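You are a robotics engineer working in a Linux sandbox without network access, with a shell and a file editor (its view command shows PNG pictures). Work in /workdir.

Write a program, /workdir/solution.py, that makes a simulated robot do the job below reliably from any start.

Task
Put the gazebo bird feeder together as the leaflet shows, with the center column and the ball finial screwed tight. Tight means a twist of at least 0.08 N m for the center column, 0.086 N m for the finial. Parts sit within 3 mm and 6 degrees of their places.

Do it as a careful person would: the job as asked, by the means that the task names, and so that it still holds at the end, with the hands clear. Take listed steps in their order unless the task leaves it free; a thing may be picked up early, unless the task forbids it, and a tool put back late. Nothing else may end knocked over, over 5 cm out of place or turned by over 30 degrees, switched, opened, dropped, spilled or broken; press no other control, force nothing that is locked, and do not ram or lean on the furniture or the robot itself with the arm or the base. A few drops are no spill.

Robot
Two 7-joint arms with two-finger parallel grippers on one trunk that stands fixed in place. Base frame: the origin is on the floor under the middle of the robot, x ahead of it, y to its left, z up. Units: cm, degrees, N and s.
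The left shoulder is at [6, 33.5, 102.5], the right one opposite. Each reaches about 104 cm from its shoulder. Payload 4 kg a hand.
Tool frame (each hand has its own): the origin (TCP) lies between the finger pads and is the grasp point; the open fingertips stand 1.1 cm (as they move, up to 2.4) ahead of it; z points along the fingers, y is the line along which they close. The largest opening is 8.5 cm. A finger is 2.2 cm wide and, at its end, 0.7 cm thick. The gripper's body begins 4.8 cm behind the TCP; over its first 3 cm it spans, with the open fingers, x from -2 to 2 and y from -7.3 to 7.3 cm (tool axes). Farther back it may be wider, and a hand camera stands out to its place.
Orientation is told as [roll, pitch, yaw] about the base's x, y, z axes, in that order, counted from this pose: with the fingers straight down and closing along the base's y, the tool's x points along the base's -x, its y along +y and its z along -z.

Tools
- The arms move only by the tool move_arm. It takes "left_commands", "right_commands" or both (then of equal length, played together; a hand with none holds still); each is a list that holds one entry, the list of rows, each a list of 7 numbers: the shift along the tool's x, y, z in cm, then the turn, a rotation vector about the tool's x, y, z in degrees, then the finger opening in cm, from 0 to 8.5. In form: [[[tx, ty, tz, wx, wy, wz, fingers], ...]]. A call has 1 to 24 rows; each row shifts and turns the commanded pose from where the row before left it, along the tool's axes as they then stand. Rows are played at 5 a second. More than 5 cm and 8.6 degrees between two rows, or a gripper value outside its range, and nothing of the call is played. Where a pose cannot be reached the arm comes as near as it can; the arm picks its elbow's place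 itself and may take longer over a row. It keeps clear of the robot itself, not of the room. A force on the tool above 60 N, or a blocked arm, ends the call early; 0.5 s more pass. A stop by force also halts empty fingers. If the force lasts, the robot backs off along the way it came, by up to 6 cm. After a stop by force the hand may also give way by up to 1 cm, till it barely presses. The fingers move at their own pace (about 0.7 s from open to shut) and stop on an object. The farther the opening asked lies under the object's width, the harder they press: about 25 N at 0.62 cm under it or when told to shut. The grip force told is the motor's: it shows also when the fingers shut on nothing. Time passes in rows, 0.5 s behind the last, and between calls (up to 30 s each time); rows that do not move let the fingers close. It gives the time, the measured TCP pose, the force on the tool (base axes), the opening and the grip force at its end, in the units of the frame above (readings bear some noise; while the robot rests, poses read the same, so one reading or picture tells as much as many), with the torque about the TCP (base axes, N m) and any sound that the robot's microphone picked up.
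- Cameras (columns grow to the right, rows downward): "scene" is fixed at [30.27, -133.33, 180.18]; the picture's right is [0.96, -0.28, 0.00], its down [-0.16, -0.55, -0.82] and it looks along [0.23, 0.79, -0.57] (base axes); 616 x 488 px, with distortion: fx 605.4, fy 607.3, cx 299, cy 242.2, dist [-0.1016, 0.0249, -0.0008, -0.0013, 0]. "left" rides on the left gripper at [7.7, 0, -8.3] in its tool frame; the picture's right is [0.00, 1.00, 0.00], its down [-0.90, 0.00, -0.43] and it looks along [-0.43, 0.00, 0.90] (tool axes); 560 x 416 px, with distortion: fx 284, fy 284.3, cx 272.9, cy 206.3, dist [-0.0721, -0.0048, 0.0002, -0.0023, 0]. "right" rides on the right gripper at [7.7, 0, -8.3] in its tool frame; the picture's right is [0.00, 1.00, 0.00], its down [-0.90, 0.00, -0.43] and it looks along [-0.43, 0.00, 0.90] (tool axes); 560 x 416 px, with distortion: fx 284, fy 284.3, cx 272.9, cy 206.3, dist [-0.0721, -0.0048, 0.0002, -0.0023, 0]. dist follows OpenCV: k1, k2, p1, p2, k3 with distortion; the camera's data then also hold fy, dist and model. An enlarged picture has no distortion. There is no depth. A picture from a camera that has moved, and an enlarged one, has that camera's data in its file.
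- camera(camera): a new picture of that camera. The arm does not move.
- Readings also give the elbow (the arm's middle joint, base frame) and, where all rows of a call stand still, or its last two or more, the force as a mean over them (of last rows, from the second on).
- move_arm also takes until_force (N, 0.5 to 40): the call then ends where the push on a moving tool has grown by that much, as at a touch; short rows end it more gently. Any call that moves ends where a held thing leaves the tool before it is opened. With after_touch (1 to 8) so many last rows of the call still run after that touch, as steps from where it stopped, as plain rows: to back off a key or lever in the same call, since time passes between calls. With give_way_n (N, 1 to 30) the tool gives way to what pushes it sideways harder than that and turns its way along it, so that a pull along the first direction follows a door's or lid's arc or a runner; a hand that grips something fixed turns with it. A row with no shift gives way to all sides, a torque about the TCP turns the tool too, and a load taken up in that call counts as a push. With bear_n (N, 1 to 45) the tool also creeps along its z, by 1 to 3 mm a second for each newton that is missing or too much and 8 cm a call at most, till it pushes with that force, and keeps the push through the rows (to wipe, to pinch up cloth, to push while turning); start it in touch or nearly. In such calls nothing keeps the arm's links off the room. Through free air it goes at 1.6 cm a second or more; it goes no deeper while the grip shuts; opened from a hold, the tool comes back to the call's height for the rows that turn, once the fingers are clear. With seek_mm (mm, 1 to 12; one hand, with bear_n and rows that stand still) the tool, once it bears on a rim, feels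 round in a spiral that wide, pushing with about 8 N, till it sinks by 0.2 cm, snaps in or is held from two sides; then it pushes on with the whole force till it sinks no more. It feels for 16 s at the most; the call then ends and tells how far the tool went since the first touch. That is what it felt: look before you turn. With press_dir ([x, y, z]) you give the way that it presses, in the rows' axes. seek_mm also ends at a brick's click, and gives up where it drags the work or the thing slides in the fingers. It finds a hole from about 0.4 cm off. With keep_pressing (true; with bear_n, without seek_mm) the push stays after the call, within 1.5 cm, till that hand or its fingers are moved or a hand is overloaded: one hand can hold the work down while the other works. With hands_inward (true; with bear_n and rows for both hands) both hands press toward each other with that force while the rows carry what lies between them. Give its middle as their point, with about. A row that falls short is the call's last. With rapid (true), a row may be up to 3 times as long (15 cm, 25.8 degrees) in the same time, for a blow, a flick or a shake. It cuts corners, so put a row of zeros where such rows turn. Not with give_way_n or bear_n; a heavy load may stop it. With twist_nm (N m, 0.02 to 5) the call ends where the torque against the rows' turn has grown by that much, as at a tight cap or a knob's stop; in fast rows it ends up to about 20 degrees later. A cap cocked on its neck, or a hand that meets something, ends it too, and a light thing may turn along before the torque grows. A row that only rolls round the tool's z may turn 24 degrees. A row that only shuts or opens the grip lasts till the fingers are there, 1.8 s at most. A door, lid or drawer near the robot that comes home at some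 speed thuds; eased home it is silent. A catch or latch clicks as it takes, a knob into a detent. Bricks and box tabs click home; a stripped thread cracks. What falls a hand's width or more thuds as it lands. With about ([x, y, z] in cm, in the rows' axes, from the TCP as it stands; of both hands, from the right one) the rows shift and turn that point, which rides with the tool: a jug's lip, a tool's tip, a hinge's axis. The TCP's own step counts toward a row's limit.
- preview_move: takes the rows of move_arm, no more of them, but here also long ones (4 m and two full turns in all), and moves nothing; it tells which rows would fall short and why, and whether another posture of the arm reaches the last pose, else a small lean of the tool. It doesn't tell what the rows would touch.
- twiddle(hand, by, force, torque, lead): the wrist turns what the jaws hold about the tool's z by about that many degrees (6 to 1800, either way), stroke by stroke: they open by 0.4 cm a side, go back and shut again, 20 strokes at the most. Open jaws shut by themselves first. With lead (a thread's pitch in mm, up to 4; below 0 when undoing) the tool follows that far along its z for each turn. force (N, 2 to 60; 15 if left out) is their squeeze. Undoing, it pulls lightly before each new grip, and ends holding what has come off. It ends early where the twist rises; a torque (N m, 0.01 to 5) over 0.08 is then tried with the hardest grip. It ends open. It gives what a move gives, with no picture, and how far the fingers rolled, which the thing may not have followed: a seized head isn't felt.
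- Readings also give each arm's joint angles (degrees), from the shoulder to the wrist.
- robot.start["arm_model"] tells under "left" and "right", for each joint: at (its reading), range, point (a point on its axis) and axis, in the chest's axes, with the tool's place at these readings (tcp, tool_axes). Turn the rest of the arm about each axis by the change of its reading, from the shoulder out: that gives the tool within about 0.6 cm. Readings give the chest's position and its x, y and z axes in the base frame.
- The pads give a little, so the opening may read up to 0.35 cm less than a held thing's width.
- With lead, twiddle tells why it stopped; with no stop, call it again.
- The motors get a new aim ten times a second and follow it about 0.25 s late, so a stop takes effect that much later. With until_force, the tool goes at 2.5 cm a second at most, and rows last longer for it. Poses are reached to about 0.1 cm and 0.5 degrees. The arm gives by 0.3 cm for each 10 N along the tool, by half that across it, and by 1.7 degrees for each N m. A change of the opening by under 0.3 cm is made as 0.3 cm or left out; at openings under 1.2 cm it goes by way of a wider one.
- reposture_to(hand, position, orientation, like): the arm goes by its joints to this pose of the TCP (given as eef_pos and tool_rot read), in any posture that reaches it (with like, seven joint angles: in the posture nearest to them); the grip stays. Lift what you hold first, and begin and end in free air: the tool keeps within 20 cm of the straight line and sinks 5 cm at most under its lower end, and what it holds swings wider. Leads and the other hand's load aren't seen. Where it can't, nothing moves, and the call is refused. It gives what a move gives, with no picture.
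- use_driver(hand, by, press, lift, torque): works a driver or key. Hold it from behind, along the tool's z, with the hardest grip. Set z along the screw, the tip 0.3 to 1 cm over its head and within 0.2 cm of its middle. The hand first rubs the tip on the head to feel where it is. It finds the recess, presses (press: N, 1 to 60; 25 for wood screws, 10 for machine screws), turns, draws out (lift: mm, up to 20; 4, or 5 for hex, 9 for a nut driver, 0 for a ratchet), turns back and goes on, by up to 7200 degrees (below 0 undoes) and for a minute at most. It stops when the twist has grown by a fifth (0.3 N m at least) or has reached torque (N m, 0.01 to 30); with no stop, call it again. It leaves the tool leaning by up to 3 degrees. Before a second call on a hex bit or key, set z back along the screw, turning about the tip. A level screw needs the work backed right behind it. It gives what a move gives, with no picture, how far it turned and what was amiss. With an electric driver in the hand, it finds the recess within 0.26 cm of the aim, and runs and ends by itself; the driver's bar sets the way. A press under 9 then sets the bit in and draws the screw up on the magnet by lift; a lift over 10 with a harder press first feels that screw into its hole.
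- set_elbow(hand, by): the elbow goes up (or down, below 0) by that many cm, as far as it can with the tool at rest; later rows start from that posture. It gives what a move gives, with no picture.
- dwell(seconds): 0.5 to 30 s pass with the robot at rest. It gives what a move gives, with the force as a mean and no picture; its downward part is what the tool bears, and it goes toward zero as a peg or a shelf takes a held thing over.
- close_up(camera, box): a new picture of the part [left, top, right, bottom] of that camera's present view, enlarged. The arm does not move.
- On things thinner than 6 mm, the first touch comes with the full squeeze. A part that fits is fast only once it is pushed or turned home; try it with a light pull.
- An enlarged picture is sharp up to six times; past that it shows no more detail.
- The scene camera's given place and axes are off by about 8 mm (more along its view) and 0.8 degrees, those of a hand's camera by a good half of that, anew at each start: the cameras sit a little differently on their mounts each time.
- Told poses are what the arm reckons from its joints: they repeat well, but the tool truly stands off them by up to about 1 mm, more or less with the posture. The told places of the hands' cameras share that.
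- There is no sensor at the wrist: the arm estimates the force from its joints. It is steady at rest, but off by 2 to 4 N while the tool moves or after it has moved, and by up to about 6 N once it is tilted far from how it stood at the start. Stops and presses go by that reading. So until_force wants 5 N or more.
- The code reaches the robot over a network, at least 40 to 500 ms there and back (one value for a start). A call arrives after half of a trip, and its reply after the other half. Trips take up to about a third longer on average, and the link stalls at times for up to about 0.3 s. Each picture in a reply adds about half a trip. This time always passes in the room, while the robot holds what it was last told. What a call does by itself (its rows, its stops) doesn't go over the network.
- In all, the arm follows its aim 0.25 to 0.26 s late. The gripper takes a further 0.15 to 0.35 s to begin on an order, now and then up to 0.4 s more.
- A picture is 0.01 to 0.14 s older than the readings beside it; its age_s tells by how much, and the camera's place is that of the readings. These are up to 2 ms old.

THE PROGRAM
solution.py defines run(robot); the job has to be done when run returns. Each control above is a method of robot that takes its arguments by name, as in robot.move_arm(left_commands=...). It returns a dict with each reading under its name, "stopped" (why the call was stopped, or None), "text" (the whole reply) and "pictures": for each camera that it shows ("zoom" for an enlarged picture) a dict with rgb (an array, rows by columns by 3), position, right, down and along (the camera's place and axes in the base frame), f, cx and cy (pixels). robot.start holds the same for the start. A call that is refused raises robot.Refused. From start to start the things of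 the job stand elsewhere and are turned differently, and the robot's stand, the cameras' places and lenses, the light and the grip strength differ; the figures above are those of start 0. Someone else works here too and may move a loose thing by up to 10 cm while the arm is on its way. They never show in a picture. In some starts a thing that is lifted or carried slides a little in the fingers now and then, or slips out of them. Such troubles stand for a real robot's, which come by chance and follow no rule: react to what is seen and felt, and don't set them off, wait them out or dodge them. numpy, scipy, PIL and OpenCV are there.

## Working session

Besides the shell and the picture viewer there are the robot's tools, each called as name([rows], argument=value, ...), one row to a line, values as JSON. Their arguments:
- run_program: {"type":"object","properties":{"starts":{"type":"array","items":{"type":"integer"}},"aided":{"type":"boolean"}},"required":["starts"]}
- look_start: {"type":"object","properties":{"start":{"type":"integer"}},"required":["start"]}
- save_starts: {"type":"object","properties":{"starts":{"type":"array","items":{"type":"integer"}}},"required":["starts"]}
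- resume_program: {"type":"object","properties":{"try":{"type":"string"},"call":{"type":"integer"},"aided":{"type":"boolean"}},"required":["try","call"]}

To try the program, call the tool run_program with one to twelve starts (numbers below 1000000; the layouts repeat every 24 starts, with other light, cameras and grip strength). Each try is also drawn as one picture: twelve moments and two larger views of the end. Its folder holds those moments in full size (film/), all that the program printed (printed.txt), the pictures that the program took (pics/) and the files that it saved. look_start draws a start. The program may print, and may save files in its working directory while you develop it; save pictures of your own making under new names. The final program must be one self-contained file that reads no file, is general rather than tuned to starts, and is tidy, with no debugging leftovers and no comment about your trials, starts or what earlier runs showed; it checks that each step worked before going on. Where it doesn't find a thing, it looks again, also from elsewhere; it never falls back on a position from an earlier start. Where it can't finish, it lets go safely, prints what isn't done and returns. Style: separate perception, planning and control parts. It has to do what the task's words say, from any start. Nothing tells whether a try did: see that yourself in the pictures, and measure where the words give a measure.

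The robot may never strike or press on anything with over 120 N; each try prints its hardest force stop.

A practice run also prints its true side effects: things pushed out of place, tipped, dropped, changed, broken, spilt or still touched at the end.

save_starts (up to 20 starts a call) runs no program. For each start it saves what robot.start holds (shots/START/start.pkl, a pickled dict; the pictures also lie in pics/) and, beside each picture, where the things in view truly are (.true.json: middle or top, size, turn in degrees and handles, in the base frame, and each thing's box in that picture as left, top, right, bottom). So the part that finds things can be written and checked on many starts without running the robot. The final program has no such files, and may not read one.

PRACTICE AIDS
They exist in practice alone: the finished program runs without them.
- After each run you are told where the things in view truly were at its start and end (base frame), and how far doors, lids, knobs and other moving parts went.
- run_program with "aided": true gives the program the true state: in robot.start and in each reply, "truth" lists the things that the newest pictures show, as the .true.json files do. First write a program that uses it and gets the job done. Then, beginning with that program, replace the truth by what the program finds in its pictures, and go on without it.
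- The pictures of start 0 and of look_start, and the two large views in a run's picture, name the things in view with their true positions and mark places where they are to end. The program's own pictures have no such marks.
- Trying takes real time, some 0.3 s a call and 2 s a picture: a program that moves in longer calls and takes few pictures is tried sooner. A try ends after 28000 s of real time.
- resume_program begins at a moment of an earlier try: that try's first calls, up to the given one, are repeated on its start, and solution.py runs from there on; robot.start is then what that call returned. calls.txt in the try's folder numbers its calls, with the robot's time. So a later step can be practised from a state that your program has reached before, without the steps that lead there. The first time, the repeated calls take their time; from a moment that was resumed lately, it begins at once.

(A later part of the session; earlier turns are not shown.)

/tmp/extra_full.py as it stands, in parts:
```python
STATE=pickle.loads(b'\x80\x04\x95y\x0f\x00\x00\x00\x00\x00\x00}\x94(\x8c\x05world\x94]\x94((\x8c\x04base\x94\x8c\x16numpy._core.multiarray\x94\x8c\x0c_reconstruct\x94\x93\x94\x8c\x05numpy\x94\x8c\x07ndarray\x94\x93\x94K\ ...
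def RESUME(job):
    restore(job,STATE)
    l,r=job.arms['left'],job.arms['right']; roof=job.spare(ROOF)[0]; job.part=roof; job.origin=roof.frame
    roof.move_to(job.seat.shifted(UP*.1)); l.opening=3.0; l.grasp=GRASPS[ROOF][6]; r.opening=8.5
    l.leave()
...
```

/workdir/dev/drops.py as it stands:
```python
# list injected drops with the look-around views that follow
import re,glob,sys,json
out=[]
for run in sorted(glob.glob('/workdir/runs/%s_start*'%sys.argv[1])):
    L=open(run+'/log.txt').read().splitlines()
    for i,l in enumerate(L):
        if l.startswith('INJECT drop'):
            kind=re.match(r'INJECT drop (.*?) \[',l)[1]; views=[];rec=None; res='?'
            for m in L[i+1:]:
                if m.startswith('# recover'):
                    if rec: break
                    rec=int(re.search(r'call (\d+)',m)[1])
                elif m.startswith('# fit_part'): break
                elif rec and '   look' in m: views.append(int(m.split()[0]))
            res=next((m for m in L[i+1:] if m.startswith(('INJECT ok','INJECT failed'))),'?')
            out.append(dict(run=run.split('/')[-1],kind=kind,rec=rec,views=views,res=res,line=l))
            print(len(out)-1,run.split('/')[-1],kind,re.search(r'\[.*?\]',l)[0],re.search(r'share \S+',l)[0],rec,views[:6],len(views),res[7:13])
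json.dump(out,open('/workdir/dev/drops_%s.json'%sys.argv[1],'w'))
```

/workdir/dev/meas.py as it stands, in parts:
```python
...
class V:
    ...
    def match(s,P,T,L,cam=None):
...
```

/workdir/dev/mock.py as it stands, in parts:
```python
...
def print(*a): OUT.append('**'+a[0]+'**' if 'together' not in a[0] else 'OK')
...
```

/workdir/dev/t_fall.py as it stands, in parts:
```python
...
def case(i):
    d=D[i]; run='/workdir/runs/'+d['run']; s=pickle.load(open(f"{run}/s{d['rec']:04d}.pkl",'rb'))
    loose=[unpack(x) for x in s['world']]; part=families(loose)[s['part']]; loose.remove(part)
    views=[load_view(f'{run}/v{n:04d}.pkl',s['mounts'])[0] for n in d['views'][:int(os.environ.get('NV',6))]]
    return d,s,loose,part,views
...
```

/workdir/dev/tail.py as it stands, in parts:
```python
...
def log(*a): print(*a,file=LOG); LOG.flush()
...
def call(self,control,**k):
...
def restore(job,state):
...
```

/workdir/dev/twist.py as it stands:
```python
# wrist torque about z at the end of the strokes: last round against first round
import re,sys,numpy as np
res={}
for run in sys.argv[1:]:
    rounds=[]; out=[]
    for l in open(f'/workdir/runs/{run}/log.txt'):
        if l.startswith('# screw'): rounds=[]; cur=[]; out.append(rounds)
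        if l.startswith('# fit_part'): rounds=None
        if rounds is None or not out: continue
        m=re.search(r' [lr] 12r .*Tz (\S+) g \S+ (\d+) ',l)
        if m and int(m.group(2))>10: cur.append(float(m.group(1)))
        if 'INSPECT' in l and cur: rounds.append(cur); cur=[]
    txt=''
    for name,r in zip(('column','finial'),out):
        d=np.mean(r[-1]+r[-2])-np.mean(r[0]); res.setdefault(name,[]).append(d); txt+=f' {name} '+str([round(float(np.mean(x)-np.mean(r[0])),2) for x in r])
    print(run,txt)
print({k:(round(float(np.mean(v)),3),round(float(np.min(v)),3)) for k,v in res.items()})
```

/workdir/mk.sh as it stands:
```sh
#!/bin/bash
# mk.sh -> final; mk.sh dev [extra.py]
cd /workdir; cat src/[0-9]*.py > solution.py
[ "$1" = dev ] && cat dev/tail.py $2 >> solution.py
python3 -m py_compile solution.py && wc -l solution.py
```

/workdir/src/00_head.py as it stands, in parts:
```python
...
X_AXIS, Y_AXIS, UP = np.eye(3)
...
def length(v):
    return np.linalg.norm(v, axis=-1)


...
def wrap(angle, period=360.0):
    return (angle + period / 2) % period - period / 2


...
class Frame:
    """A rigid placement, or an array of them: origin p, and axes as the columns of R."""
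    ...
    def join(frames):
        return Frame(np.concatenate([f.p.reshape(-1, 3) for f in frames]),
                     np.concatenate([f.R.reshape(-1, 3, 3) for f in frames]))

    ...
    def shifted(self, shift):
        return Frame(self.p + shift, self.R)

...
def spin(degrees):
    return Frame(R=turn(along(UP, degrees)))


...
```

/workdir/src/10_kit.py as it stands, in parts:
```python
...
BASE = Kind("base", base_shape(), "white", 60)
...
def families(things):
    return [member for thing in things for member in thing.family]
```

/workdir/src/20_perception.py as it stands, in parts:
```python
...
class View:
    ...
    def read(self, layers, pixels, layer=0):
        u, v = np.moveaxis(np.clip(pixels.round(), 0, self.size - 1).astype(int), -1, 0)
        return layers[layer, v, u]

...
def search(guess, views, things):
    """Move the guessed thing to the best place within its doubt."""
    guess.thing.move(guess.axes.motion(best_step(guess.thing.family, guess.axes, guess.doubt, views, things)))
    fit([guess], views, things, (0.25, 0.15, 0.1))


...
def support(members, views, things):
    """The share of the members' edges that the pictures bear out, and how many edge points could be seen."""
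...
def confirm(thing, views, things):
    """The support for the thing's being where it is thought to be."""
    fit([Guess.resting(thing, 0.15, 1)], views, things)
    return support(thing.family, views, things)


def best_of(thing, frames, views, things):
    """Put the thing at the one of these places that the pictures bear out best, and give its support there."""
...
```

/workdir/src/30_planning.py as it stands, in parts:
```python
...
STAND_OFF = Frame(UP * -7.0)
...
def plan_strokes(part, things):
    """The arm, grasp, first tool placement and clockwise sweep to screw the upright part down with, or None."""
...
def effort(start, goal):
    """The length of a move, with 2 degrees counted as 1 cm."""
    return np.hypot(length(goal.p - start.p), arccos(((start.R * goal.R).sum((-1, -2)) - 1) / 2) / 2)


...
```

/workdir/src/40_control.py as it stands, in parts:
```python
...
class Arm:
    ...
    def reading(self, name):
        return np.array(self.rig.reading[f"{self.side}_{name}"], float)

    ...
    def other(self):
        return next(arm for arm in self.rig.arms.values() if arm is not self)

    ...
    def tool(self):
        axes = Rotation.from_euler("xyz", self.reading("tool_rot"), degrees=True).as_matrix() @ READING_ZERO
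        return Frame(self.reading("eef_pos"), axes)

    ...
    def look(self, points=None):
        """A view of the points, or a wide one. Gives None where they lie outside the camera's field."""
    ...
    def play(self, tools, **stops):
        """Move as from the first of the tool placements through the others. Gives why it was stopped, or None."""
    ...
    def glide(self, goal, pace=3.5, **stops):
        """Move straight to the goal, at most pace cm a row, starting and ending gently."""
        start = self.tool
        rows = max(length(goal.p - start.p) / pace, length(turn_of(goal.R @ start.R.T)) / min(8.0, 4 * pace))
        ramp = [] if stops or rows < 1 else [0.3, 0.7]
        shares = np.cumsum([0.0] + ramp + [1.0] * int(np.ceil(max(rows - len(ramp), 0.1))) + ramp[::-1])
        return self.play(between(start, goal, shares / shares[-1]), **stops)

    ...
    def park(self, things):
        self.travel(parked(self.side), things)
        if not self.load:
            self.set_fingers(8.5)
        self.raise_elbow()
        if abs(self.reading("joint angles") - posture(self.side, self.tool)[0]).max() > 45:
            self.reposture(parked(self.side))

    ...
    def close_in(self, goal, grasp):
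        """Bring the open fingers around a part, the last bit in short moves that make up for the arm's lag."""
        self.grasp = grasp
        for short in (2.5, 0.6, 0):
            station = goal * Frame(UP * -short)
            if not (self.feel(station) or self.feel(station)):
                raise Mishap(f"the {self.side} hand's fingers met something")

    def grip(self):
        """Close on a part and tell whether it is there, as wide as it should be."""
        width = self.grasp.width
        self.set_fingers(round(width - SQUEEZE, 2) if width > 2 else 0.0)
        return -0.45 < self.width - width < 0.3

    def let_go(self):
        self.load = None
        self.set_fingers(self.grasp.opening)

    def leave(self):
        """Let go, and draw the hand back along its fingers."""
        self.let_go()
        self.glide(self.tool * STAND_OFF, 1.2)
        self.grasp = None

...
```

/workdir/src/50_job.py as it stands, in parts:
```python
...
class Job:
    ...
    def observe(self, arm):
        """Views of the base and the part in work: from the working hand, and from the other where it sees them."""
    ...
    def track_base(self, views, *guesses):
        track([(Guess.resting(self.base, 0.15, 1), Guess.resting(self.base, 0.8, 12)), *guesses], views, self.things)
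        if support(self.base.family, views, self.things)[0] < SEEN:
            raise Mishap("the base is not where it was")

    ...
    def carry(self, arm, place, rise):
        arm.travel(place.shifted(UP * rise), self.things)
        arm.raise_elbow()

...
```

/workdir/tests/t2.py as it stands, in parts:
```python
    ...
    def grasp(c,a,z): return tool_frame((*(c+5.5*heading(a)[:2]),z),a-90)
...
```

```bash
cd /workdir; cp -r src /tmp/src_026; python3 dev/drops.py 026 | grep -v ' ok'; python3 dev/drops.py 026 | wc -l; for s in 73 80; do grep "INJECT drop post" runs/026_start$s/log.txt | cut -c1-120; done; echo; for s in 72 73 74 76 78 80; do echo "== $s: $(grep MISHAP runs/026_start$s/log.txt | grep -v slipped | sed 's/!!! MISHAP //; s/| call//' | cut -c1-70 | tr '\n' ';')"; done; echo; grep -h "  fallen" runs/026_start*/log.txt | awk 'NR%2==0' | grep ERR | sed -E 's/  fallen (.*) \[.*\] yaw .* tilt ([0-9]+) sup ([0-9.]+) ERR (\[.*\]) yaw (.*) truetilt/\1 \2 \3 \4 tt/; s/ +/ /g' | tr '\n' '|'
```

```text
22 026_start74 roof [ 72.88  13.3  100.54] share 0.56 1049 [1056, 1058, 1060, 1064, 1066, 1068] 24 failed
30 026_start76 roof [70.8  17.29 98.86] share 0.45 1050 [1058, 1060, 1062, 1066, 1068, 1070] 12 failed
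41
INJECT drop post [70.98 -9.61 83.76] yaw -109.6 lean [-0.6  1.2] share 0.90 | call 646
INJECT drop post [58.03  1.25 82.97] yaw -119.0 lean [0.2 0.3] share 0.93 | call 774
INJECT drop post [62.28 31.82 83.71] yaw -116.6 lean [ 0.2 -0.1] share 0.55 | call 597
INJECT drop post [56.    2.95 82.23] yaw -91.3 lean [0.2 2.3] share 0.92 | call 723

== 72: 
== 73: the center column does not sit in its place  80;the post is not where it was  823;the post is nowhere to be seen  906;the post is not where it was  1016;no hand can bring the post to its seat  1056;no hand can bring the post to its seat  1094;no hand can bring the post to its seat  1132;
== 74: the roof is nowhere to be seen  1130;the roof is nowhere to be seen  1208;the left hand has no clear way  1273;
== 76: the right hand's fingers met something  304;the roof does not go into its seat  1181;the roof met something on its way down  1199;there is no room to put the roof down  1212;
== 78: no hand can bring the railing to its seat  589;no hand can bring the railing to its seat  612;no hand can bring the railing to its seat  630;no hand can bring the railing to its seat  650;
== 80: no hand can bring the post to its seat  861;no hand can bring the post to its seat  901;no hand can bring the post to its seat  941;no hand can bring the post to its seat  980;

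seed tube 0 0.88 [-0. -0.07 -0.07] tt 0 | call 329|railing 1 0.90 [ 0.03 -0.04 -0.05] tt 0 | call 410|railing 89 0.93 [-0.01 0.02 0.02] tt 90 | call 551|post 90 0.84 [-0.05 -0.07 -0.05] tt 90 | call 712|post 90 0.77 [ 0.01 -0.02 -0.06] tt 90 | call 868|post 90 0.80 [ 0.01 -0.01 -0.04] tt 90 | call 917|eave ring 36 0.91 [ 0.06 -0.01 -0.14] tt 37 | call 1057|roof 0 0.81 [-0.02 0.02 -0.02] tt 0 | call 1175|seed tube 0 0.88 [ 0.14 -0. -0.05] tt 0 | call 345|railing 15 0.95 [ 0.1 -0.08 -0.14] tt 15 | call 423|railing 19 0.91 [ 0.13 -0.05 -0.13] tt 19 | call 558|post 90 0.88 [ 0.08 -0.05 -0.01] tt 90 | call 694|post 1 0.48 [-0.2 -4. 3.77] tt 0 | call 819|post 1 0.42 [-0.25 -3.86 3.76] tt 0 | call 865|post 1 0.43 [-0.25 -3.87 3.77] tt 0 | call 906|post 1 0.45 [-0.8 -0.72 1.34] tt 0 | call 946|post 91 0.78 [-10.24 16.01 -5.75] tt 0 | call 1056|post 90 0.82 [-10.21 16.51 -5.79] tt 0 | call 1094|post 90 0.75 [-10.71 16.7 -4.65] tt 0 | call 1132|seed tube 90 0.79 [ 0.05 0.11 -0.09] tt 90 | call 318|railing 0 0.94 [ 0.05 0.08 -0.08] tt 0 | call 403|railing 90 0.77 [ 0.08 -0.05 -0.06] tt 90 | call 487|railing 0 0.86 [ 0.02 -0.02 -0.12] tt 0 | call 609|post 90 0.86 [-0.03 -0.04 -0.03] tt 90 | call 748|post 8 0.92 [ 0.02 0.03 -0.01] tt 8 | call 878|eave ring 12 0.93 [ 0.06 -0.05 -0.07] tt 169 | call 1013|roof 53 0.15 [26.49 28.76 98.46] tt 132 | call 1090|roof 56 0.21 [ 36.94 25.29 103.82] tt 132 | call 1130|roof 32 0.23 [47.68 19.01 96.98] tt 132 | call 1170|roof 36 0.19 [ 41.98 27.2 104.93] tt 132 | call 1208|roof 53 0.25 [48.59 24.63 80.26] tt 132 | call 1251|seed tube 0 0.70 [ 0.03 -0.07 -0.08] tt 0 | call 278|seed tube 0 0.68 [ 0.02 -0. -0.06] tt 0 | call 329|railing 17 0.74 [-0.13 0.73 -0.03] tt 25 | call 415|railing 89 0.77 [ 0.07 0.03 -0.05] tt 90 | call 555|post 1 0.56 [-0.03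 -0.08 -0.04] tt 0 | call 731|post 0 0.74 [ 0.07 -0.1 -0.03] tt 0 | call 862|eave ring 1 0.93 [ 0.09 0.03 -0.11] tt 1 | call 996|roof 8 0.78 [-0.03 0.04 0.01] tt 9 | call 1073|seed tube 90 0.64 [-0.21 -0.12 -0.1 ] tt 90 | call 278|railing 90 0.79 [-0.19 -0.19 0.05] tt 90 | call 365|railing 82 0.33 [ 3.89 -5.04 -0.59] tt 0 | call 518|seed tube 90 0.64 [-0. -0. -0.09] tt 90 | call 265|railing 0 0.59 [-0.03 0.08 -0.18] tt 0 | call 350|railing 84 0.68 [0.22 0.34 0.65] tt 0 | call 489|post 1 0.86 [ 0.15 -0.25 0.32] tt 0 | call 623|post 84 0.28 [ -0.02 -22.47 -4.91] tt 0 | call 751|post 86 0.39 [ 0.34 -22.17 -4.85] tt 0 | call 793|post 88 0.35 [ -1.78 -16.38 -5.1 ] tt 0 | call 883|post 88 0.41 [ -1.36 -15. -5.04] tt 0 | call 922|post 91 0.55 [ -1.29 -15. -5.26] tt 0 | call 962|
```

```bash
cd /workdir && cat > /tmp/t.py <<'EOF'
import sys; sys.argv=['','026']
__name__='x'
exec(open('/workdir/dev/t_fall.py').read())
for i in range(len(D)):
    try: d,s,loose,part,views=case(i)
    except Exception: continue
    things=families(loose); base=next(t for t in things if t.kind is BASE); b=confirm(base,views,things)
    r=[(t.kind.name[:4],*support([t],views,things)) for t in base.riders]
    if r: print(i,d['run'][-2:],d['kind'][:4],'%.2f'%b[0],' '.join('%s %.2f/%d'%x for x in sorted(r,key=lambda x:x[1])[:3]))
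EOF
python3 /tmp/t.py; grep -A400 "INJECT drop railing" runs/026_start78/log.txt | grep "INJECT\|fallen\|find\|# set_aside\|# take left\|# take right" | sed -n 8,24p | cut -c1-170
```

```text
1 72 seed 0.82 cent 0.79/731
2 72 rail 0.78 seed 0.50/631 cent 0.76/448
3 72 rail 0.70 rail 0.52/376 rail 0.53/388 seed 0.54/633
4 72 post 0.62 rail 0.45/498 rail 0.46/445 seed 0.50/622
5 72 post 0.59 rail 0.24/458 rail 0.46/434 rail 0.48/364
6 72 eave 0.35 post 0.09/265 rail 0.10/321 post 0.10/347
7 72 roof 0.51 post 0.08/52 rail 0.15/33 rail 0.32/232
8 72 fini 0.69 seed 0.00/0 rail 0.00/0 rail 0.00/2
10 73 seed 0.84 cent 0.81/771
11 73 rail 0.79 seed 0.60/632 cent 0.81/483
12 73 rail 0.70 rail 0.46/450 rail 0.52/440 rail 0.59/440
13 73 post 0.66 rail 0.47/450 rail 0.51/439 rail 0.55/341
14 73 post 0.65 rail 0.40/408 rail 0.46/418 rail 0.56/338
16 74 seed 0.83 cent 0.78/767
17 74 rail 0.77 seed 0.53/644 cent 0.76/478
18 74 rail 0.69 rail 0.45/457 rail 0.52/363 rail 0.54/333
19 74 post 0.62 rail 0.44/457 rail 0.48/450 rail 0.49/364
20 74 post 0.61 rail 0.40/399 rail 0.49/414 rail 0.49/451
21 74 eave 0.58 rail 0.37/399 post 0.38/286 post 0.40/320
22 74 roof 0.64 rail 0.16/31 post 0.25/109 rail 0.26/182
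24 76 seed 0.83 cent 0.82/758
25 76 rail 0.78 seed 0.55/641 cent 0.80/469
26 76 rail 0.71 seed 0.54/641 rail 0.55/460 rail 0.56/377
27 76 post 0.66 rail 0.48/451 rail 0.55/456 rail 0.57/377
28 76 post 0.64 rail 0.42/333 rail 0.48/431 rail 0.52/365
29 76 eave 0.61 rail 0.46/399 rail 0.47/298 rail 0.50/351
30 76 roof 0.64 rail 0.00/11 post 0.32/107 rail 0.33/220
32 78 seed 0.72 cent 0.85/649
33 78 rail 0.80 seed 0.57/572 cent 0.80/398
34 78 rail 0.72 rail 0.51/413 rail 0.53/410 seed 0.57/576
36 80 seed 0.82 cent 0.81/687
37 80 rail 0.77 seed 0.58/560 cent 0.77/459
38 80 rail 0.70 rail 0.52/436 seed 0.58/562 rail 0.59/293
39 80 post 0.65 rail 0.46/411 rail 0.52/442 rail 0.53/500
40 80 post 0.65 rail 0.47/377 rail 0.51/293 rail 0.55/500
INJECT ok 14
# take left railing [58.08 -0.01 74.68] yaw 91.1 lean [0. 0.] pick -89/40.0/-0.0 place [62.62 11.13 80.8 ] 55/39.9/0.0 cost 3.3 | call 426 real 1068
INJECT ok 13
# take left railing [58.28 -6.14 74.66] yaw 91.1 lean [0. 0.] pick -89/40.0/-0.0 place [62.36  8.45 80.75] -65/40.0/-0.1 cost 3.4 | call 453 real 1116
INJECT ok 12
# take right railing [53.87 -6.24 74.66] yaw 91.1 lean [0. 0.] pick -89/-40.0/-0.0 place [66.27  3.2  80.76] 175/-39.9/0.1 cost 3.6 | call 477 real 1150
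INJECT drop railing [61.39 -4.33 88.12] yaw -71.0 lean [ -9.  -28.4] share 0.73 | call 491
  find railing [59.32 -2.49 76.32] yaw -116.2 lean [-1.  57.3] 0.61875 ERR [-1.23 -1.09  0.02] yaw 62.8 truetilt 90
  fallen railing [57.45 -2.37 76.32] yaw -145.6 lean [  2.9 -56.6] tilt 82 sup 0.33 ERR [ 3.89 -5.04 -0.59] yaw -56.6 truetilt 0 | call 518
  fallen railing [60.36 -1.5  76.22] yaw 2.9 lean [-1.1 57.3] tilt 89 sup 0.78 ERR [-0.19 -0.1  -0.04] yaw 1.9 truetilt 90 | call 537
# set_aside railing [60.36 -1.5  76.22] yaw 2.9 lean [-1.1 57.3] | call 537 real 1290
# take right railing [53.48 -0.11 74.65] yaw 91.1 lean [0. 0.] pick -179/-60.0/0.0 place [68.19  0.94 80.65] -95/-59.9/-0.1 cost 3.0 | call 537 real 1290
INJECT ok 11
# set_aside railing [60.36 -1.5  76.22] yaw 2.9 lean [-1.1 57.3] | call 565 real 1346
# take right railing [ 58.11 -12.32  74.63] yaw 90.9 lean [0. 0.] pick -89/-40.0/-0.0 place [72.81  3.92 80.79] -125/-39.9/-0.0 cost 4.2 | call 565 real 1346
INJECT ok 10
# set_aside railing [60.36 -1.5  76.22] yaw 2.9 lean [-1.1 57.3] | call 589 real 1386
```

```bash
cd /workdir && for b in 023 026; do echo $b; cat runs/${b}_start*/log.txt | grep "  TRY" | awk '{print $2,$NF}' | sort | uniq -c | tr '\n' ';'; echo; done; python3 - <<'EOF'
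import re,glob,numpy as np
for b in('023','026'):
    E=[];S=[]
    for f in glob.glob(f'/workdir/runs/{b}_start*/log.txt'):
        for l in open(f):
            m=re.match(r"  track (railing rack|base|railing) \[.*sup \[(.*?)\]",l)
            if m:
                s=np.array([list(map(float,x.split('/'))) for x in re.findall(r"[\d.]+/\d+",m[2])]); S.append((m[1],(s[:,0]*s[:,1]).sum()/max(1,s[:,1].sum())))
    for k in('railing rack','base','railing'): print(b,k,np.percentile([s for n,s in S if n==k],[0,1,5,50]).round(2))
EOF
python3 dev/twist.py 026_start72 026_start73 026_start74 026_start76 | cut -c1-200; grep -n "def plan_site" -A32 src/30_planning.py | sed -n 12,24p
```

```text
023
      8 center True;      8 eave True;      2 finial False;      8 finial True;      1 post False;     48 post True;      2 railing False;     48 railing True;      8 roof True;      8 seed True;
026
      7 center True;      5 eave False;      3 eave True;      1 finial True;     28 post True;      2 railing False;     35 railing True;     12 roof False;      1 roof True;      6 seed True;
023 railing rack [0.94 0.95 0.96 0.99]
023 base [0.65 0.72 0.8  0.9 ]
023 railing [0.63 0.65 0.76 0.86]
026 railing rack [0.91 0.92 0.94 0.98]
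026 base [0.48 0.64 0.74 0.89]
026 railing [0.76 0.77 0.78 0.91]
026_start72  column [0.0, -0.02, -0.03, 0.07, 0.01]
367-    handle = base.riders[0] if base.riders else base
368-    holds, seat, grip_costs = Holds(handle), base.frame.inverse() * handle.frame, pick_costs(handle, others + base.family, 0)
369-    elbow_room = min(1.2, clearance(BASE.shape, sites[:1], points)[0] - 0.1)
370-    singles = [t for t in others if t.kind in (TUBE, FINIAL) and at_hand(t, others)]
371-    parts = [t for t in others if t.kind is steps[0].kind and at_hand(t, others)]
372-    open_sites = (i for i in np.argsort(costs)
373-                  if clearance(BASE.shape, between(base.frame, sites[i], 12), points).min() > elbow_room)
374-    for i in itertools.islice(open_sites, 120):
375-        later = others + [Thing(t.kind, sites[i] * base.frame.inverse() * t.frame) for t in base.family]
376-        if not all(at_hand(t, later) for t in singles) or parts and not plan_step(steps[:1], sites[i], later, parts):
377-            continue
378-        if i == 0:
379-            breakTraceback (most recent call last):
  File "/workdir/dev/twist.py", line 15, in <module>
    d=np.mean(r[-1]+r[-2])-np.mean(r[0]); res.setdefault(name,[]).append(d); txt+=f' {name} '+str([round(float(np.mean(x)-np.mean(r[0])),2) for x in r])
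              ~^^^^
IndexError: list index out of range
```

```bash
cd /workdir && cat dev/twist.py; awk '/^# screw/{f=1} f&&/INJECT ok/{exit} f' runs/026_start72/log.txt | grep "INSPECT\|track base\|12r.* g 1\.[0-9]* " | sed -E 's/ q \[.*//; s/ lean.*moved/ moved/; s/ sup.*//' | cut -c1-120 | tail -24
```

```text
# wrist torque about z at the end of the strokes: last round against first round
import re,sys,numpy as np
res={}
for run in sys.argv[1:]:
    rounds=[]; out=[]
    for l in open(f'/workdir/runs/{run}/log.txt'):
        if l.startswith('# screw'): rounds=[]; cur=[]; out.append(rounds)
        if l.startswith('# fit_part'): rounds=None
        if rounds is None or not out: continue
        m=re.search(r' [lr] 12r .*Tz (\S+) g \S+ (\d+) ',l)
        if m and int(m.group(2))>10: cur.append(float(m.group(1)))
        if 'INSPECT' in l and cur: rounds.append(cur); cur=[]
    txt=''
    for name,r in zip(('column','finial'),out):
        d=np.mean(r[-1]+r[-2])-np.mean(r[0]); res.setdefault(name,[]).append(d); txt+=f' {name} '+str([round(float(np.mean(x)-np.mean(r[0])),2) for x in r])
    print(run,txt)
print({k:(round(float(np.mean(v)),3),round(float(np.min(v)),3)) for k,v in res.items()})
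187    l 12r [70.34  0.75 92.87] -75/30.1/-0.1 F [-1. -3.  2.] Tz 0.02 g 1.56 28
191    l 12r [70.33  0.85 92.96] -75/30.0/0.2 F [ 2. -4.  1.] Tz -0.17 g 1.56 28
195    l 12r [70.36  0.86 92.85] -75/30.1/0.0 F [-2. -1. -0.] Tz -0.01 g 1.56 27
199    l 12r [70.37  0.98 92.91] -75/29.7/0.0 F [-2.  1. -0.] Tz 0.01 g 1.56 28
  track base [70.3  0.9 73.8] yaw -27.7 moved [-0.24  0.22 -0.02] [ 0.   0.  -6.1]
  INSPECT center column [-0.054, -0.005, 0.056] [-0.1  0.2  0. ]
209    l 12r [70.13  1.06 92.74] -75/30.1/0.0 F [ 1. -2. -0.] Tz -0.07 g 1.61 28
213    l 12r [70.22  1.3  92.72] -75/30.3/0.0 F [-2. -1.  0.] Tz 0.0 g 1.52 28
217    l 12r [70.2   1.23 92.79] -75/29.8/0.0 F [ 1. -1. -1.] Tz -0.11 g 1.56 28
221    l 12r [70.15  1.15 92.81] -75/30.3/0.2 F [ 1. -0. -0.] Tz -0.01 g 1.56 28
  track base [70.05  1.31 73.79] yaw -30.5 moved [-0.25  0.41 -0.01] [ 0.   0.  -2.8]
  INSPECT center column [-0.055, -0.013, 0.054] [-0.1  0.2 -0.3]
232    l 12r [69.91  1.38 92.75] -75/29.9/0.1 F [ 0. -2.  1.] Tz 0.01 g 1.61 27
236    l 12r [70.04  1.73 92.71] -75/30.0/0.1 F [1. 0. 1.] Tz -0.05 g 1.56 28
240    l 12r [69.92  1.54 92.71] -75/30.0/0.2 F [ 3.  0. -1.] Tz 0.01 g 1.61 28
244    l 12r [69.93  1.61 92.78] -75/30.0/0.0 F [-1. -0. -1.] Tz 0.2 g 1.56 28
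  track base [69.79  1.87 73.81] yaw -46.2 moved [-0.26  0.55  0.02] [  0.    0.  -15.7]
  INSPECT center column [-0.027, -0.043, 0.038] [-0.2  0.1 -1. ]
254    l 12r [69.63  2.11 92.73] -75/30.3/0.1 F [ 2. -2. -1.] Tz -0.08 g 1.61 28
258    l 12r [69.64  2.16 92.77] -75/30.3/0.2 F [-0. -3. -3.] Tz 0.16 g 1.56 28
262    l 12r [69.77  2.37 92.67] -75/29.5/-0.1 F [-0. -1. -2.] Tz -0.03 g 1.52 28
266    l 12r [69.75  2.31 92.67] -75/29.6/-0.1 F [ 0.  0. -1.] Tz -0.08 g 1.61 28
  track base [69.85  1.67 73.82] yaw -62.5 moved [ 0.06 -0.2   0.01] [  0.    0.  -16.3]
  INSPECT center column [-0.037, -0.026, 0.047] [-0.2  0.1  0. ]
```

```bash
cd /workdir && grep -c -i "sound\|crack" runs/026_start*/log.txt | tr '\n' ' '; grep -h -i -o "sound.*\|.\{20\}crack.*" runs/026_start*/log.txt | cut -c1-70 | sort | uniq -c | sort -rn | head -5; cat > dev/twist2.py <<'EOF'
import re,sys,numpy as np
for run in sys.argv[1:]:
    on=False; txt=''
    for l in open(f'/workdir/runs/{run}/log.txt'):
        if l.startswith('# screw'): on=True; cur=[]; txt+='\n  '
        if l.startswith(('# fit_part','# recover')): on=False
        if not on: continue
        m=re.search(r' [lr] 12r .*\] (\S+) F .*Tz (\S+) g \S+ (\d+) ',l)
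        if m and int(m[3])>10: cur.append(float(m[2])); g=m[3]; a=m[1]
        m=re.search(r'track base .*moved \[.*?\] \[(.*?)\]',l)
        if m: yaw=float(m[1].split()[2])
        m=re.search(r'INSPECT (\w+).* \[\S+, \S+, (\S+)\]',l)
        if m: txt+=(f' | T{np.mean(cur):+.2f} b{-yaw:.0f} h{float(m[2]):.2f}' if cur else f'{run[-2:]} {m[1][:3]} h{float(m[2]):.2f}'); cur=[]
    print(txt[1:],'grip',g,a)
EOF
python3 dev/twist2.py 026_start{72,73,74,76,78,80} 023_start{48,49,50,51,52,53,54,55} | grep " cen"
```

```text
runs/026_start72/log.txt:0 runs/026_start73/log.txt:0 runs/026_start74/log.txt:0 runs/026_start76/log.txt:0 runs/026_start78/log.txt:0 runs/026_start80/log.txt:0   72 cen h0.47 | T-0.02 b3 h0.17 | T-0.04 b6 h0.06 | T-0.05 b3 h0.05 | T+0.04 b16 h0.04 | T-0.01 b16 h0.05 grip 28 -75/29.6/-0.1
  73 cen h0.51 | T+0.08 b7 h0.29 | T+0.11 b13 h0.14 | T+0.13 b24 h0.13 | T-0.01 b-3 h0.14 | T+0.20 b13 h0.14 grip 24 -75/29.9/-0.0
  74 cen h0.43 | T-0.18 b4 h0.18 | T-0.20 b0 h0.03 | T-0.03 b23 h0.05 | T-0.03 b24 h0.04 grip 44 -74/15.1/0.1
  76 cen h0.50 | T-0.05 b-0 h0.23 | T+0.01 b1 h0.06 | T+0.05 b-25 h0.07 | T+0.06 b30 h0.05 grip 43 -30/30.4/0.1
  78 cen h0.37 | T-0.08 b3 h0.05 | T-0.07 b2 h-0.07 | T+0.04 b-6 h-0.06 | T-0.00 b-6 h-0.04 grip 26 -60/15.0/-0.1
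  80 cen h0.56 | T+0.08 b-0 h0.29 | T+0.15 b-4 h0.11 | T+0.19 b-28 h0.12 | T+0.04 b8 h0.12 grip 34 -75/14.9/0.0
  48 cen h0.48 | T-0.13 b-3 h0.20 | T-0.13 b-2 h0.02 | T+0.06 b-0 h0.10 | T-0.05 b-24 h-0.10
  49 cen h0.53 | T-0.05 b3 h0.27 | T-0.04 b-32 h0.11 | T+0.07 b26 h0.13
  50 cen h0.52 | T+0.01 b0 h0.33 | T+0.16 b25 h0.08 | T+0.19 b-6 h0.10 | T+0.27 b10 h0.09
  51 cen h0.44 | T+0.02 b0 h0.14 | T+0.02 b1 h-0.02 | T+0.16 b2 h-0.02 | T+0.02 b24 h-0.03
  52 cen h0.45 | T-0.05 b2 h0.20 | T-0.12 b9 h0.07 | T+0.19 b18 h0.08 | T+0.13 b14 h0.04
  53 cen h0.45 | T-0.07 b3 h0.19 | T-0.10 b2 h0.04 | T+0.07 b18 h0.02 | T+0.03 b-3 h-0.01
  54 cen h0.49 | T-0.07 b2 h0.19 | T-0.14 b1 h0.06 | T+0.09 b14 h0.09 | T+0.09 b-27 h0.07
  55 cen h0.50 | T+0.13 b1 h0.20 | T+0.18 b0 h0.07 | T+0.27 b-12 h0.07 | T+0.22 b-14 h0.05
```

```bash
cd /workdir && cat dev/st.py; grep -n "^# screw\|^# fit_part seed" runs/026_start73/log.txt | head -4; cat > dev/x_tq.py <<'EOF'
def EXTRA(job):
    col=job.base.riders[0]; side,grasp,hold,sweep=plan_strokes(col,job.things); arm=job.arms[side]; arm.opening=grasp.opening
    job.part=col; R={0:[],1:[]}
    for k in range(24):
        if k%6==0:
            if k: arm.leave()
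            job.track_base(job.observe(arm)); axis=Frame(col.frame.p); arm.close_in(axis*spin(-sweep)*hold,grasp)
            forth=axis*spin(np.linspace(0,-sweep,13))*hold; way=Frame.join([forth[0],forth[1:].shifted(UP*-0.2)])
        arm.play(Frame.join([arm.tool,forth[::-1]]))
        if length(arm.tool.p-forth[0].p)>0.2: arm.glide(forth[0])
        g=1-k%2; row=[]; yaws=[]
        if g: arm.grip()
        for a,b in((0,2),(2,5),(5,8),(8,12)):
            arm.play(way[a:b+1]); row.append((arm.reading('wrist_torque')[2],arm.reading('contact_force')[2]))
            if g and k<6:
                y=job.base.frame.yaw; v=[arm.other.look(job.base.skin)]; f=job.base.frame
                best_of(job.base,f*spin(np.arange(-32,5,2.)),v,job.things); yaws.append(round(float(wrap(y-job.base.frame.yaw))))
        if yaws: print('base turned',yaws)
        R[g].append(row); arm.let_go()
    A,B=np.array(R[1]),np.array(R[0]); print('dT',(A-B).mean(0)[:,0],'se',(A-B).std(0)[:,0]/12**.5,'dF',(A-B).mean(0)[:,1],'sd open',B.std(0)[:,0],'sd grip',A.std(0)[:,0])
EOF
```

```text
# st.py state.pkl extra.py : dev build with a saved job state
import sys,subprocess,pickle
open('/tmp/extra_full.py','w').write('STATE=pickle.loads(%r)\n'%open(sys.argv[1],'rb').read()+(open(sys.argv[2]).read() if len(sys.argv)>2 else 'def RESUME(job):\n    restore(job,STATE); job.assemble()\n'))
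subprocess.run(['/workdir/mk.sh','dev','/tmp/extra_full.py'])
130:# screw | call 76 real 238
218:# screw | call 139 real 412
390:# fit_part seed tube | call 291 real 715
462:# fit_part seed tube | call 345 real 843
```

```bash
cd /workdir && sed -i 's/^def EXTRA(job):/def RESUME(job):\n    restore(job,STATE); DEV["quiet"]=1/' dev/x_tq.py && python3 dev/st.py runs/026_start73/s0291.pkl dev/x_tq.py
```

```text
2081 solution.py
```

resume_program(try="026_start73", call=291, aided=true)

```text
start 73: the program ran to its end; ended at 756 s after 7 calls; force stops 0; side effects: feeder column is still touched; picture: runs/027_start73/film.png
truly, at the start (base frame, cm): feeder base middle [76.0, -10.3, 75.3], turned -173.0 degrees; gazebo post middle [53.2, 19.4, 80.0], turned -93.0 degrees; gazebo post middle [52.9, 15.0, 80.0], turned -93.0 degrees; gazebo post middle [52.7, 10.6, 80.0], turned -93.0 degrees; shingle roof middle [76.3, 20.5, 78.7], turned 20.0 degrees; gazebo post middle [57.4, 19.1, 80.0], turned -93.0 degrees; gazebo post middle [57.1, 14.7, 80.0], turned -93.0 degrees; gazebo post middle [56.9, 10.3, 80.0], turned -93.0 degrees; eave ring middle [68.3, -48.5, 74.7], turned -15.0 degrees; seed tube middle [70.2, -33.7, 78.8], turned -8.0 degrees; gazebo railing middle [55.9, -17.2, 77.3], turned -103.0 degrees; gazebo railing middle [54.6, -23.2, 77.3], turned -103.0 degrees; gazebo railing middle [53.2, -29.3, 77.3], turned -103.0 degrees; gazebo railing middle [60.2, -18.2, 77.3], turned -103.0 degrees; gazebo railing middle [58.9, -24.2, 77.3], turned -103.0 degrees; gazebo railing middle [57.5, -30.3, 77.3], turned -103.0 degrees
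truly, at the end (base frame, cm): feeder base middle [66.2, -3.9, 75.6], turned -152.0 degrees; gazebo post middle [53.2, 19.4, 80.0], turned -93.0 degrees; gazebo post middle [52.9, 15.0, 80.0], turned -93.0 degrees; gazebo post middle [52.7, 10.6, 80.0], turned -93.0 degrees; shingle roof middle [76.3, 20.5, 78.7], turned 20.0 degrees; gazebo post middle [57.4, 19.1, 80.0], turned -93.0 degrees; gazebo post middle [57.1, 14.7, 80.0], turned -93.0 degrees; gazebo post middle [56.9, 10.3, 80.0], turned -93.0 degrees; eave ring middle [68.3, -48.5, 74.7], turned -15.0 degrees; seed tube middle [70.2, -33.7, 78.8], turned -8.0 degrees; gazebo railing middle [55.9, -17.2, 77.3], turned -103.0 degrees; gazebo railing middle [54.6, -23.2, 77.3], turned -103.0 degrees; gazebo railing middle [53.2, -29.3, 77.3], turned -103.0 degrees; gazebo railing middle [60.2, -18.2, 77.3], turned -103.0 degrees; gazebo railing middle [58.9, -24.2, 77.3], turned -103.0 degrees; gazebo railing middle [57.5, -30.3, 77.3], turned -103.0 degrees
ne 2068, in RESUME
    job.track_base(job.observe(arm)); axis=Frame(col.frame.p); arm.close_in(axis*spin(-sweep)*hold,grasp)
                                                               ~~~~~~~~~~~~^^^^^^^^^^^^^^^^^^^^^^^^^^^^^^
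  File "solution.py", line 1520, in close_in
    raise Mishap(f"the {self.side} hand's fingers met something")
<run_path>.Mishap: the right hand's fingers met something
```

```bash
cd /workdir && sed -i 's/^    job.part=col; R=/    arm.other.park(job.things); job.carry(arm,Frame(col.frame.p)*spin(-sweep)*hold*STAND_OFF,0)\n    job.part=col; R=/' dev/x_tq.py && python3 dev/st.py runs/026_start73/s0291.pkl dev/x_tq.py
```

```text
2082 solution.py
```

resume_program(try="026_start73", call=291, aided=true)

```text
start 73: the program ran to its end; ended at 1043 s after 184 calls; force stops 0; side effects: none; picture: runs/028_start73/film.png
truly, at the start (base frame, cm): feeder base middle [76.0, -10.3, 75.3], turned -173.0 degrees; gazebo post middle [53.2, 19.4, 80.0], turned -93.0 degrees; gazebo post middle [52.9, 15.0, 80.0], turned -93.0 degrees; gazebo post middle [52.7, 10.6, 80.0], turned -93.0 degrees; shingle roof middle [76.3, 20.5, 78.7], turned 20.0 degrees; gazebo post middle [57.4, 19.1, 80.0], turned -93.0 degrees; gazebo post middle [57.1, 14.7, 80.0], turned -93.0 degrees; gazebo post middle [56.9, 10.3, 80.0], turned -93.0 degrees; eave ring middle [68.3, -48.5, 74.7], turned -15.0 degrees; seed tube middle [70.2, -33.7, 78.8], turned -8.0 degrees; gazebo railing middle [55.9, -17.2, 77.3], turned -103.0 degrees; gazebo railing middle [54.6, -23.2, 77.3], turned -103.0 degrees; gazebo railing middle [53.2, -29.3, 77.3], turned -103.0 degrees; gazebo railing middle [60.2, -18.2, 77.3], turned -103.0 degrees; gazebo railing middle [58.9, -24.2, 77.3], turned -103.0 degrees; gazebo railing middle [57.5, -30.3, 77.3], turned -103.0 degrees
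truly, at the end (base frame, cm): feeder base middle [67.9, -4.3, 75.3], turned -9.0 degrees; gazebo post middle [53.2, 19.4, 80.0], turned -93.0 degrees; gazebo post middle [52.9, 15.0, 80.0], turned -93.0 degrees; gazebo post middle [52.7, 10.6, 80.0], turned -93.0 degrees; shingle roof middle [76.3, 20.5, 78.7], turned 20.0 degrees; gazebo post middle [57.4, 19.1, 80.0], turned -93.0 degrees; gazebo post middle [57.1, 14.7, 80.0], turned -93.0 degrees; gazebo post middle [56.9, 10.3, 80.0], turned -93.0 degrees; eave ring middle [68.3, -48.5, 74.7], turned -15.0 degrees; seed tube middle [70.2, -33.7, 78.8], turned -8.0 degrees; gazebo railing middle [55.9, -17.2, 77.3], turned -103.0 degrees; gazebo railing middle [54.6, -23.2, 77.3], turned -103.0 degrees; gazebo railing middle [53.2, -29.3, 77.3], turned -103.0 degrees; gazebo railing middle [60.2, -18.2, 77.3], turned -103.0 degrees; gazebo railing middle [58.9, -24.2, 77.3], turned -103.0 degrees; gazebo railing middle [57.5, -30.3, 77.3], turned -103.0 degrees
base turned [7, 3, 3, 6]
base turned [16, 22, 32, 21]
base turned [0, 0, 0, 4]
dT [0.11 0.09 0.06 0.05] se [0.04 0.06 0.05 0.04] dF [2.63 2.27 2.1  1.83] sd open [0.08 0.1  0.13 0.11] sd grip [0.12 0.16 0.13 0.1 ]
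```

```bash
cd /workdir && cat > dev/twist3.py <<'EOF'
import re,sys,numpy as np
for run in sys.argv[1:]:
    on=False; txt=''; last=None
    for l in open(f'/workdir/runs/{run}/log.txt'):
        if l.startswith('# screw'): on=True; cur=[]; txt+='\n'
        if l.startswith(('# fit_part','# recover')): on=False
        if not on: continue
        m=re.search(r' [lr] (\d+)r .*Tz (\S+) g \S+ (\d+) ',l)
        if m:
            if last is not None: cur.append(round(100*(last-float(m[2]))))
            last=float(m[2]) if m[1]=='12' and int(m[3])>10 else None
            if last is not None: g=m[3]
        m=re.search(r'INSPECT (\w+)',l)
        if m: txt+=(' | '+' '.join(map(str,cur)) if cur else f'{run[-2:]} {m[1][:3]}'); cur=[]
    print(txt[1:])
EOF
python3 dev/twist3.py 026_start{72,73,74,76,78,80} 023_start{48,49,50,51}
```

```text
72 cen | 6 7 15 22 14 -9 -12 11 | 4 -21 11 11 | 7 10 -18 19 | 14 -6 -13 24 | 25 35 -1 5

73 cen | -15 -10 1 14 4 -20 21 5 | -9 -4 -9 4 -7 18 21 3 | 6 12 4 -7 | -6 -1 7 4 | 25 18 26 6
74 cen | -8 -2 -1 -5 -2 -8 -2 5 | 0 2 -8 12 | 29 -6 21 4 | 17 3 13 19
76 cen | 7 -3 9 -5 7 -23 20 -8 | 4 7 4 24 | 4 5 29 3 | -6 26 12 5
78 cen | 1 -5 4 5 6 0 1 3 | 5 3 2 6 | 6 5 11 13 | 5 7 17 16
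80 cen | -1 10 -7 2 3 -6 4 2 | -5 -6 -8 27 30 18 20 -4 | 18 39 18 14 | 12 -2 8 -13
48 cen | 1 -4 2 9 -4 -1 -6 8 | -13 2 -4 8 | 18 0 0 31 | 6 11 -10 13
48 fin | -7 11 -5 0 -8 -9 24 24 | -11 4 11 -6 6 8 12 -12 | 6 -5 -8 6 -36 30 -8 10 | 29 15 49 48 | 33 29 15 38
49 cen | 6 12 2 0 3 -7 3 5 | -1 11 -3 9 11 5 20 10 | 18 -9 -6 21
49 fin | 6 -7 10 5 20 -8 4 2 | -6 3 4 8 15 1 10 6 | 5 0 1 3 | 2 -6 9 14 | 39 25 26 26 | 7 16 38 17
50 cen | -4 2 -5 -1 -2 -18 -4 12 | -14 10 6 23 26 29 19 16 | 4 6 31 18 | 11 26 23 15
50 fin | 13 1 7 -1 5 3 3 11 | -6 3 -23 -7 9 2 1 -15 | 3 9 9 1 | -3 2 10 -4 | 32 33 35 46 | 38 19 32 23
51 cen | 5 -3 -12 -33 1 11 9 -18 | 1 -10 1 -14 | 6 14 0 31 | 12 0 11 -11
51 fin | 5 -3 -1 17 2 5 3 8 | -10 7 0 -8 -6 9 -12 -2 | 5 -1 -3 1 | -15 -2 -1 -12 | 37 33 14 15 | 39 18 6 35
```

```bash
cd /workdir && cat > dev/x_tq.py <<'EOF'
def RESUME(job):
    restore(job,STATE); DEV["quiet"]=1
    col=job.base.riders[0]; side,grasp,hold,sweep=plan_strokes(col,job.things); arm=job.arms[side]; arm.opening=grasp.opening
    arm.other.park(job.things); job.carry(arm,Frame(col.frame.p)*spin(-sweep)*hold*STAND_OFF,0); job.part=col
    def tz(): return round(float(arm.reading('wrist_torque')[2]),3)
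    def dw(s): arm.rig.call('dwell',seconds=s); return tz()
    def ready(new):
        if new:
            if arm.grasp: arm.leave()
            job.track_base(job.observe(arm)); axis=Frame(col.frame.p); arm.close_in(axis*spin(-sweep)*hold,grasp); DEV['f']=axis*spin(np.linspace(0,-sweep,13))*hold
        forth=DEV['f']; arm.play(Frame.join([arm.tool,forth[:int(effort(arm.tool,forth).argmin())+1][::-1]]))
        if length(arm.tool.p-forth[0].p)>0.2: arm.glide(forth[0])
        return Frame.join([forth[0],forth[1:].shifted(UP*-0.2)])
    print('rest',[dw(.5) for _ in range(5)],[dw(5) for _ in range(4)])
    for k in range(8):
        way=ready(k%3==0); a=dw(3); arm.grip(); b=dw(3); arm.play(way); row=[tz(),dw(.5),dw(2),dw(5)]; f=arm.reading('contact_force'); arm.let_go(); print(a,b,row,tz(),dw(2),dw(5),(f-arm.reading('contact_force')).round(1))
    for th in (.06,.1,.15,.22):
        out={0:[],1:[]}
        for k in range(8):
            way=ready(k==0)
            if k%2: arm.grip()
            arm.play(way,twist_nm=th); out[k%2].append(int(effort(arm.tool,way).argmin())); arm.let_go()
        print(th,out)
    arm.leave()
EOF
python3 dev/st.py runs/026_start73/s0291.pkl dev/x_tq.py
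```

```text
2084 solution.py
```

resume_program(try="026_start73", call=291)

```text
start 73: the program ran to its end; ended at 1302 s after 243 calls; force stops 0; side effects: none; picture: runs/029_start73/film.png
truly, at the start (base frame, cm): feeder base middle [76.0, -10.3, 75.3], turned -173.0 degrees; gazebo post middle [53.2, 19.4, 80.0], turned -93.0 degrees; gazebo post middle [52.9, 15.0, 80.0], turned -93.0 degrees; gazebo post middle [52.7, 10.6, 80.0], turned -93.0 degrees; shingle roof middle [76.3, 20.5, 78.7], turned 20.0 degrees; gazebo post middle [57.4, 19.1, 80.0], turned -93.0 degrees; gazebo post middle [57.1, 14.7, 80.0], turned -93.0 degrees; gazebo post middle [56.9, 10.3, 80.0], turned -93.0 degrees; eave ring middle [68.3, -48.5, 74.7], turned -15.0 degrees; seed tube middle [70.2, -33.7, 78.8], turned -8.0 degrees; gazebo railing middle [55.9, -17.2, 77.3], turned -103.0 degrees; gazebo railing middle [54.6, -23.2, 77.3], turned -103.0 degrees; gazebo railing middle [53.2, -29.3, 77.3], turned -103.0 degrees; gazebo railing middle [60.2, -18.2, 77.3], turned -103.0 degrees; gazebo railing middle [58.9, -24.2, 77.3], turned -103.0 degrees; gazebo railing middle [57.5, -30.3, 77.3], turned -103.0 degrees
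truly, at the end (base frame, cm): feeder base middle [69.1, -4.2, 75.3], turned 8.0 degrees; gazebo post middle [53.2, 19.4, 80.0], turned -93.0 degrees; gazebo post middle [52.9, 15.0, 80.0], turned -93.0 degrees; gazebo post middle [52.7, 10.6, 80.0], turned -93.0 degrees; shingle roof middle [76.3, 20.5, 78.7], turned 20.0 degrees; gazebo post middle [57.4, 19.1, 80.0], turned -93.0 degrees; gazebo post middle [57.1, 14.7, 80.0], turned -93.0 degrees; gazebo post middle [56.9, 10.3, 80.0], turned -93.0 degrees; eave ring middle [68.3, -48.5, 74.7], turned -15.0 degrees; seed tube middle [70.2, -33.7, 78.8], turned -8.0 degrees; gazebo railing middle [55.9, -17.2, 77.3], turned -103.0 degrees; gazebo railing middle [54.6, -23.2, 77.3], turned -103.0 degrees; gazebo railing middle [53.2, -29.3, 77.3], turned -103.0 degrees; gazebo railing middle [60.2, -18.2, 77.3], turned -103.0 degrees; gazebo railing middle [58.9, -24.2, 77.3], turned -103.0 degrees; gazebo railing middle [57.5, -30.3, 77.3], turned -103.0 degrees
rest [-0.23, -0.23, -0.23, -0.22, -0.23] [-0.25, -0.24, -0.23, -0.23]
-0.11 -0.16 [-0.08, -0.17, -0.17, -0.19] -0.13 -0.13 -0.14 [1.8 2.  0.5]
-0.27 -0.1 [-0.16, -0.19, -0.2, -0.19] -0.19 -0.19 -0.19 [-0.7 -0.9 -0.6]
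0.11 0.13 [-0.13, -0.1, -0.17, -0.25] -0.18 -0.18 -0.17 [0.8 3.7 2.5]
0.0 -0.04 [-0.02, -0.02, -0.05, -0.08] -0.21 -0.21 -0.21 [ 0.3 -0.6  2. ]
-0.18 -0.19 [-0.11, -0.18, -0.21, -0.2] -0.3 -0.29 -0.3 [-1.7  1.5  1. ]
-0.05 -0.16 [-0.08, -0.16, -0.19, -0.19] -0.13 -0.14 -0.13 [0.4 0.4 2.6]
-0.08 -0.05 [-0.1, -0.12, -0.11, -0.13] -0.11 -0.1 -0.09 [ 0.4 -1.6  1.3]
-0.02 0.0 [-0.01, 0.0, -0.04, -0.08] -0.17 -0.13 -0.14 [1.9 0.9 2.9]
0.06 {0: [0, 0, 2, 2], 1: [1, 0, 1, 0]}
0.1 {0: [7, 2, 4, 12], 1: [2, 0, 2, 0]}
0.15 {0: [12, 1, 12, 3], 1: [4, 0, 1, 1]}
0.22 {0: [4, 12, 12, 12], 1: [12, 1, 5, 1]}
```

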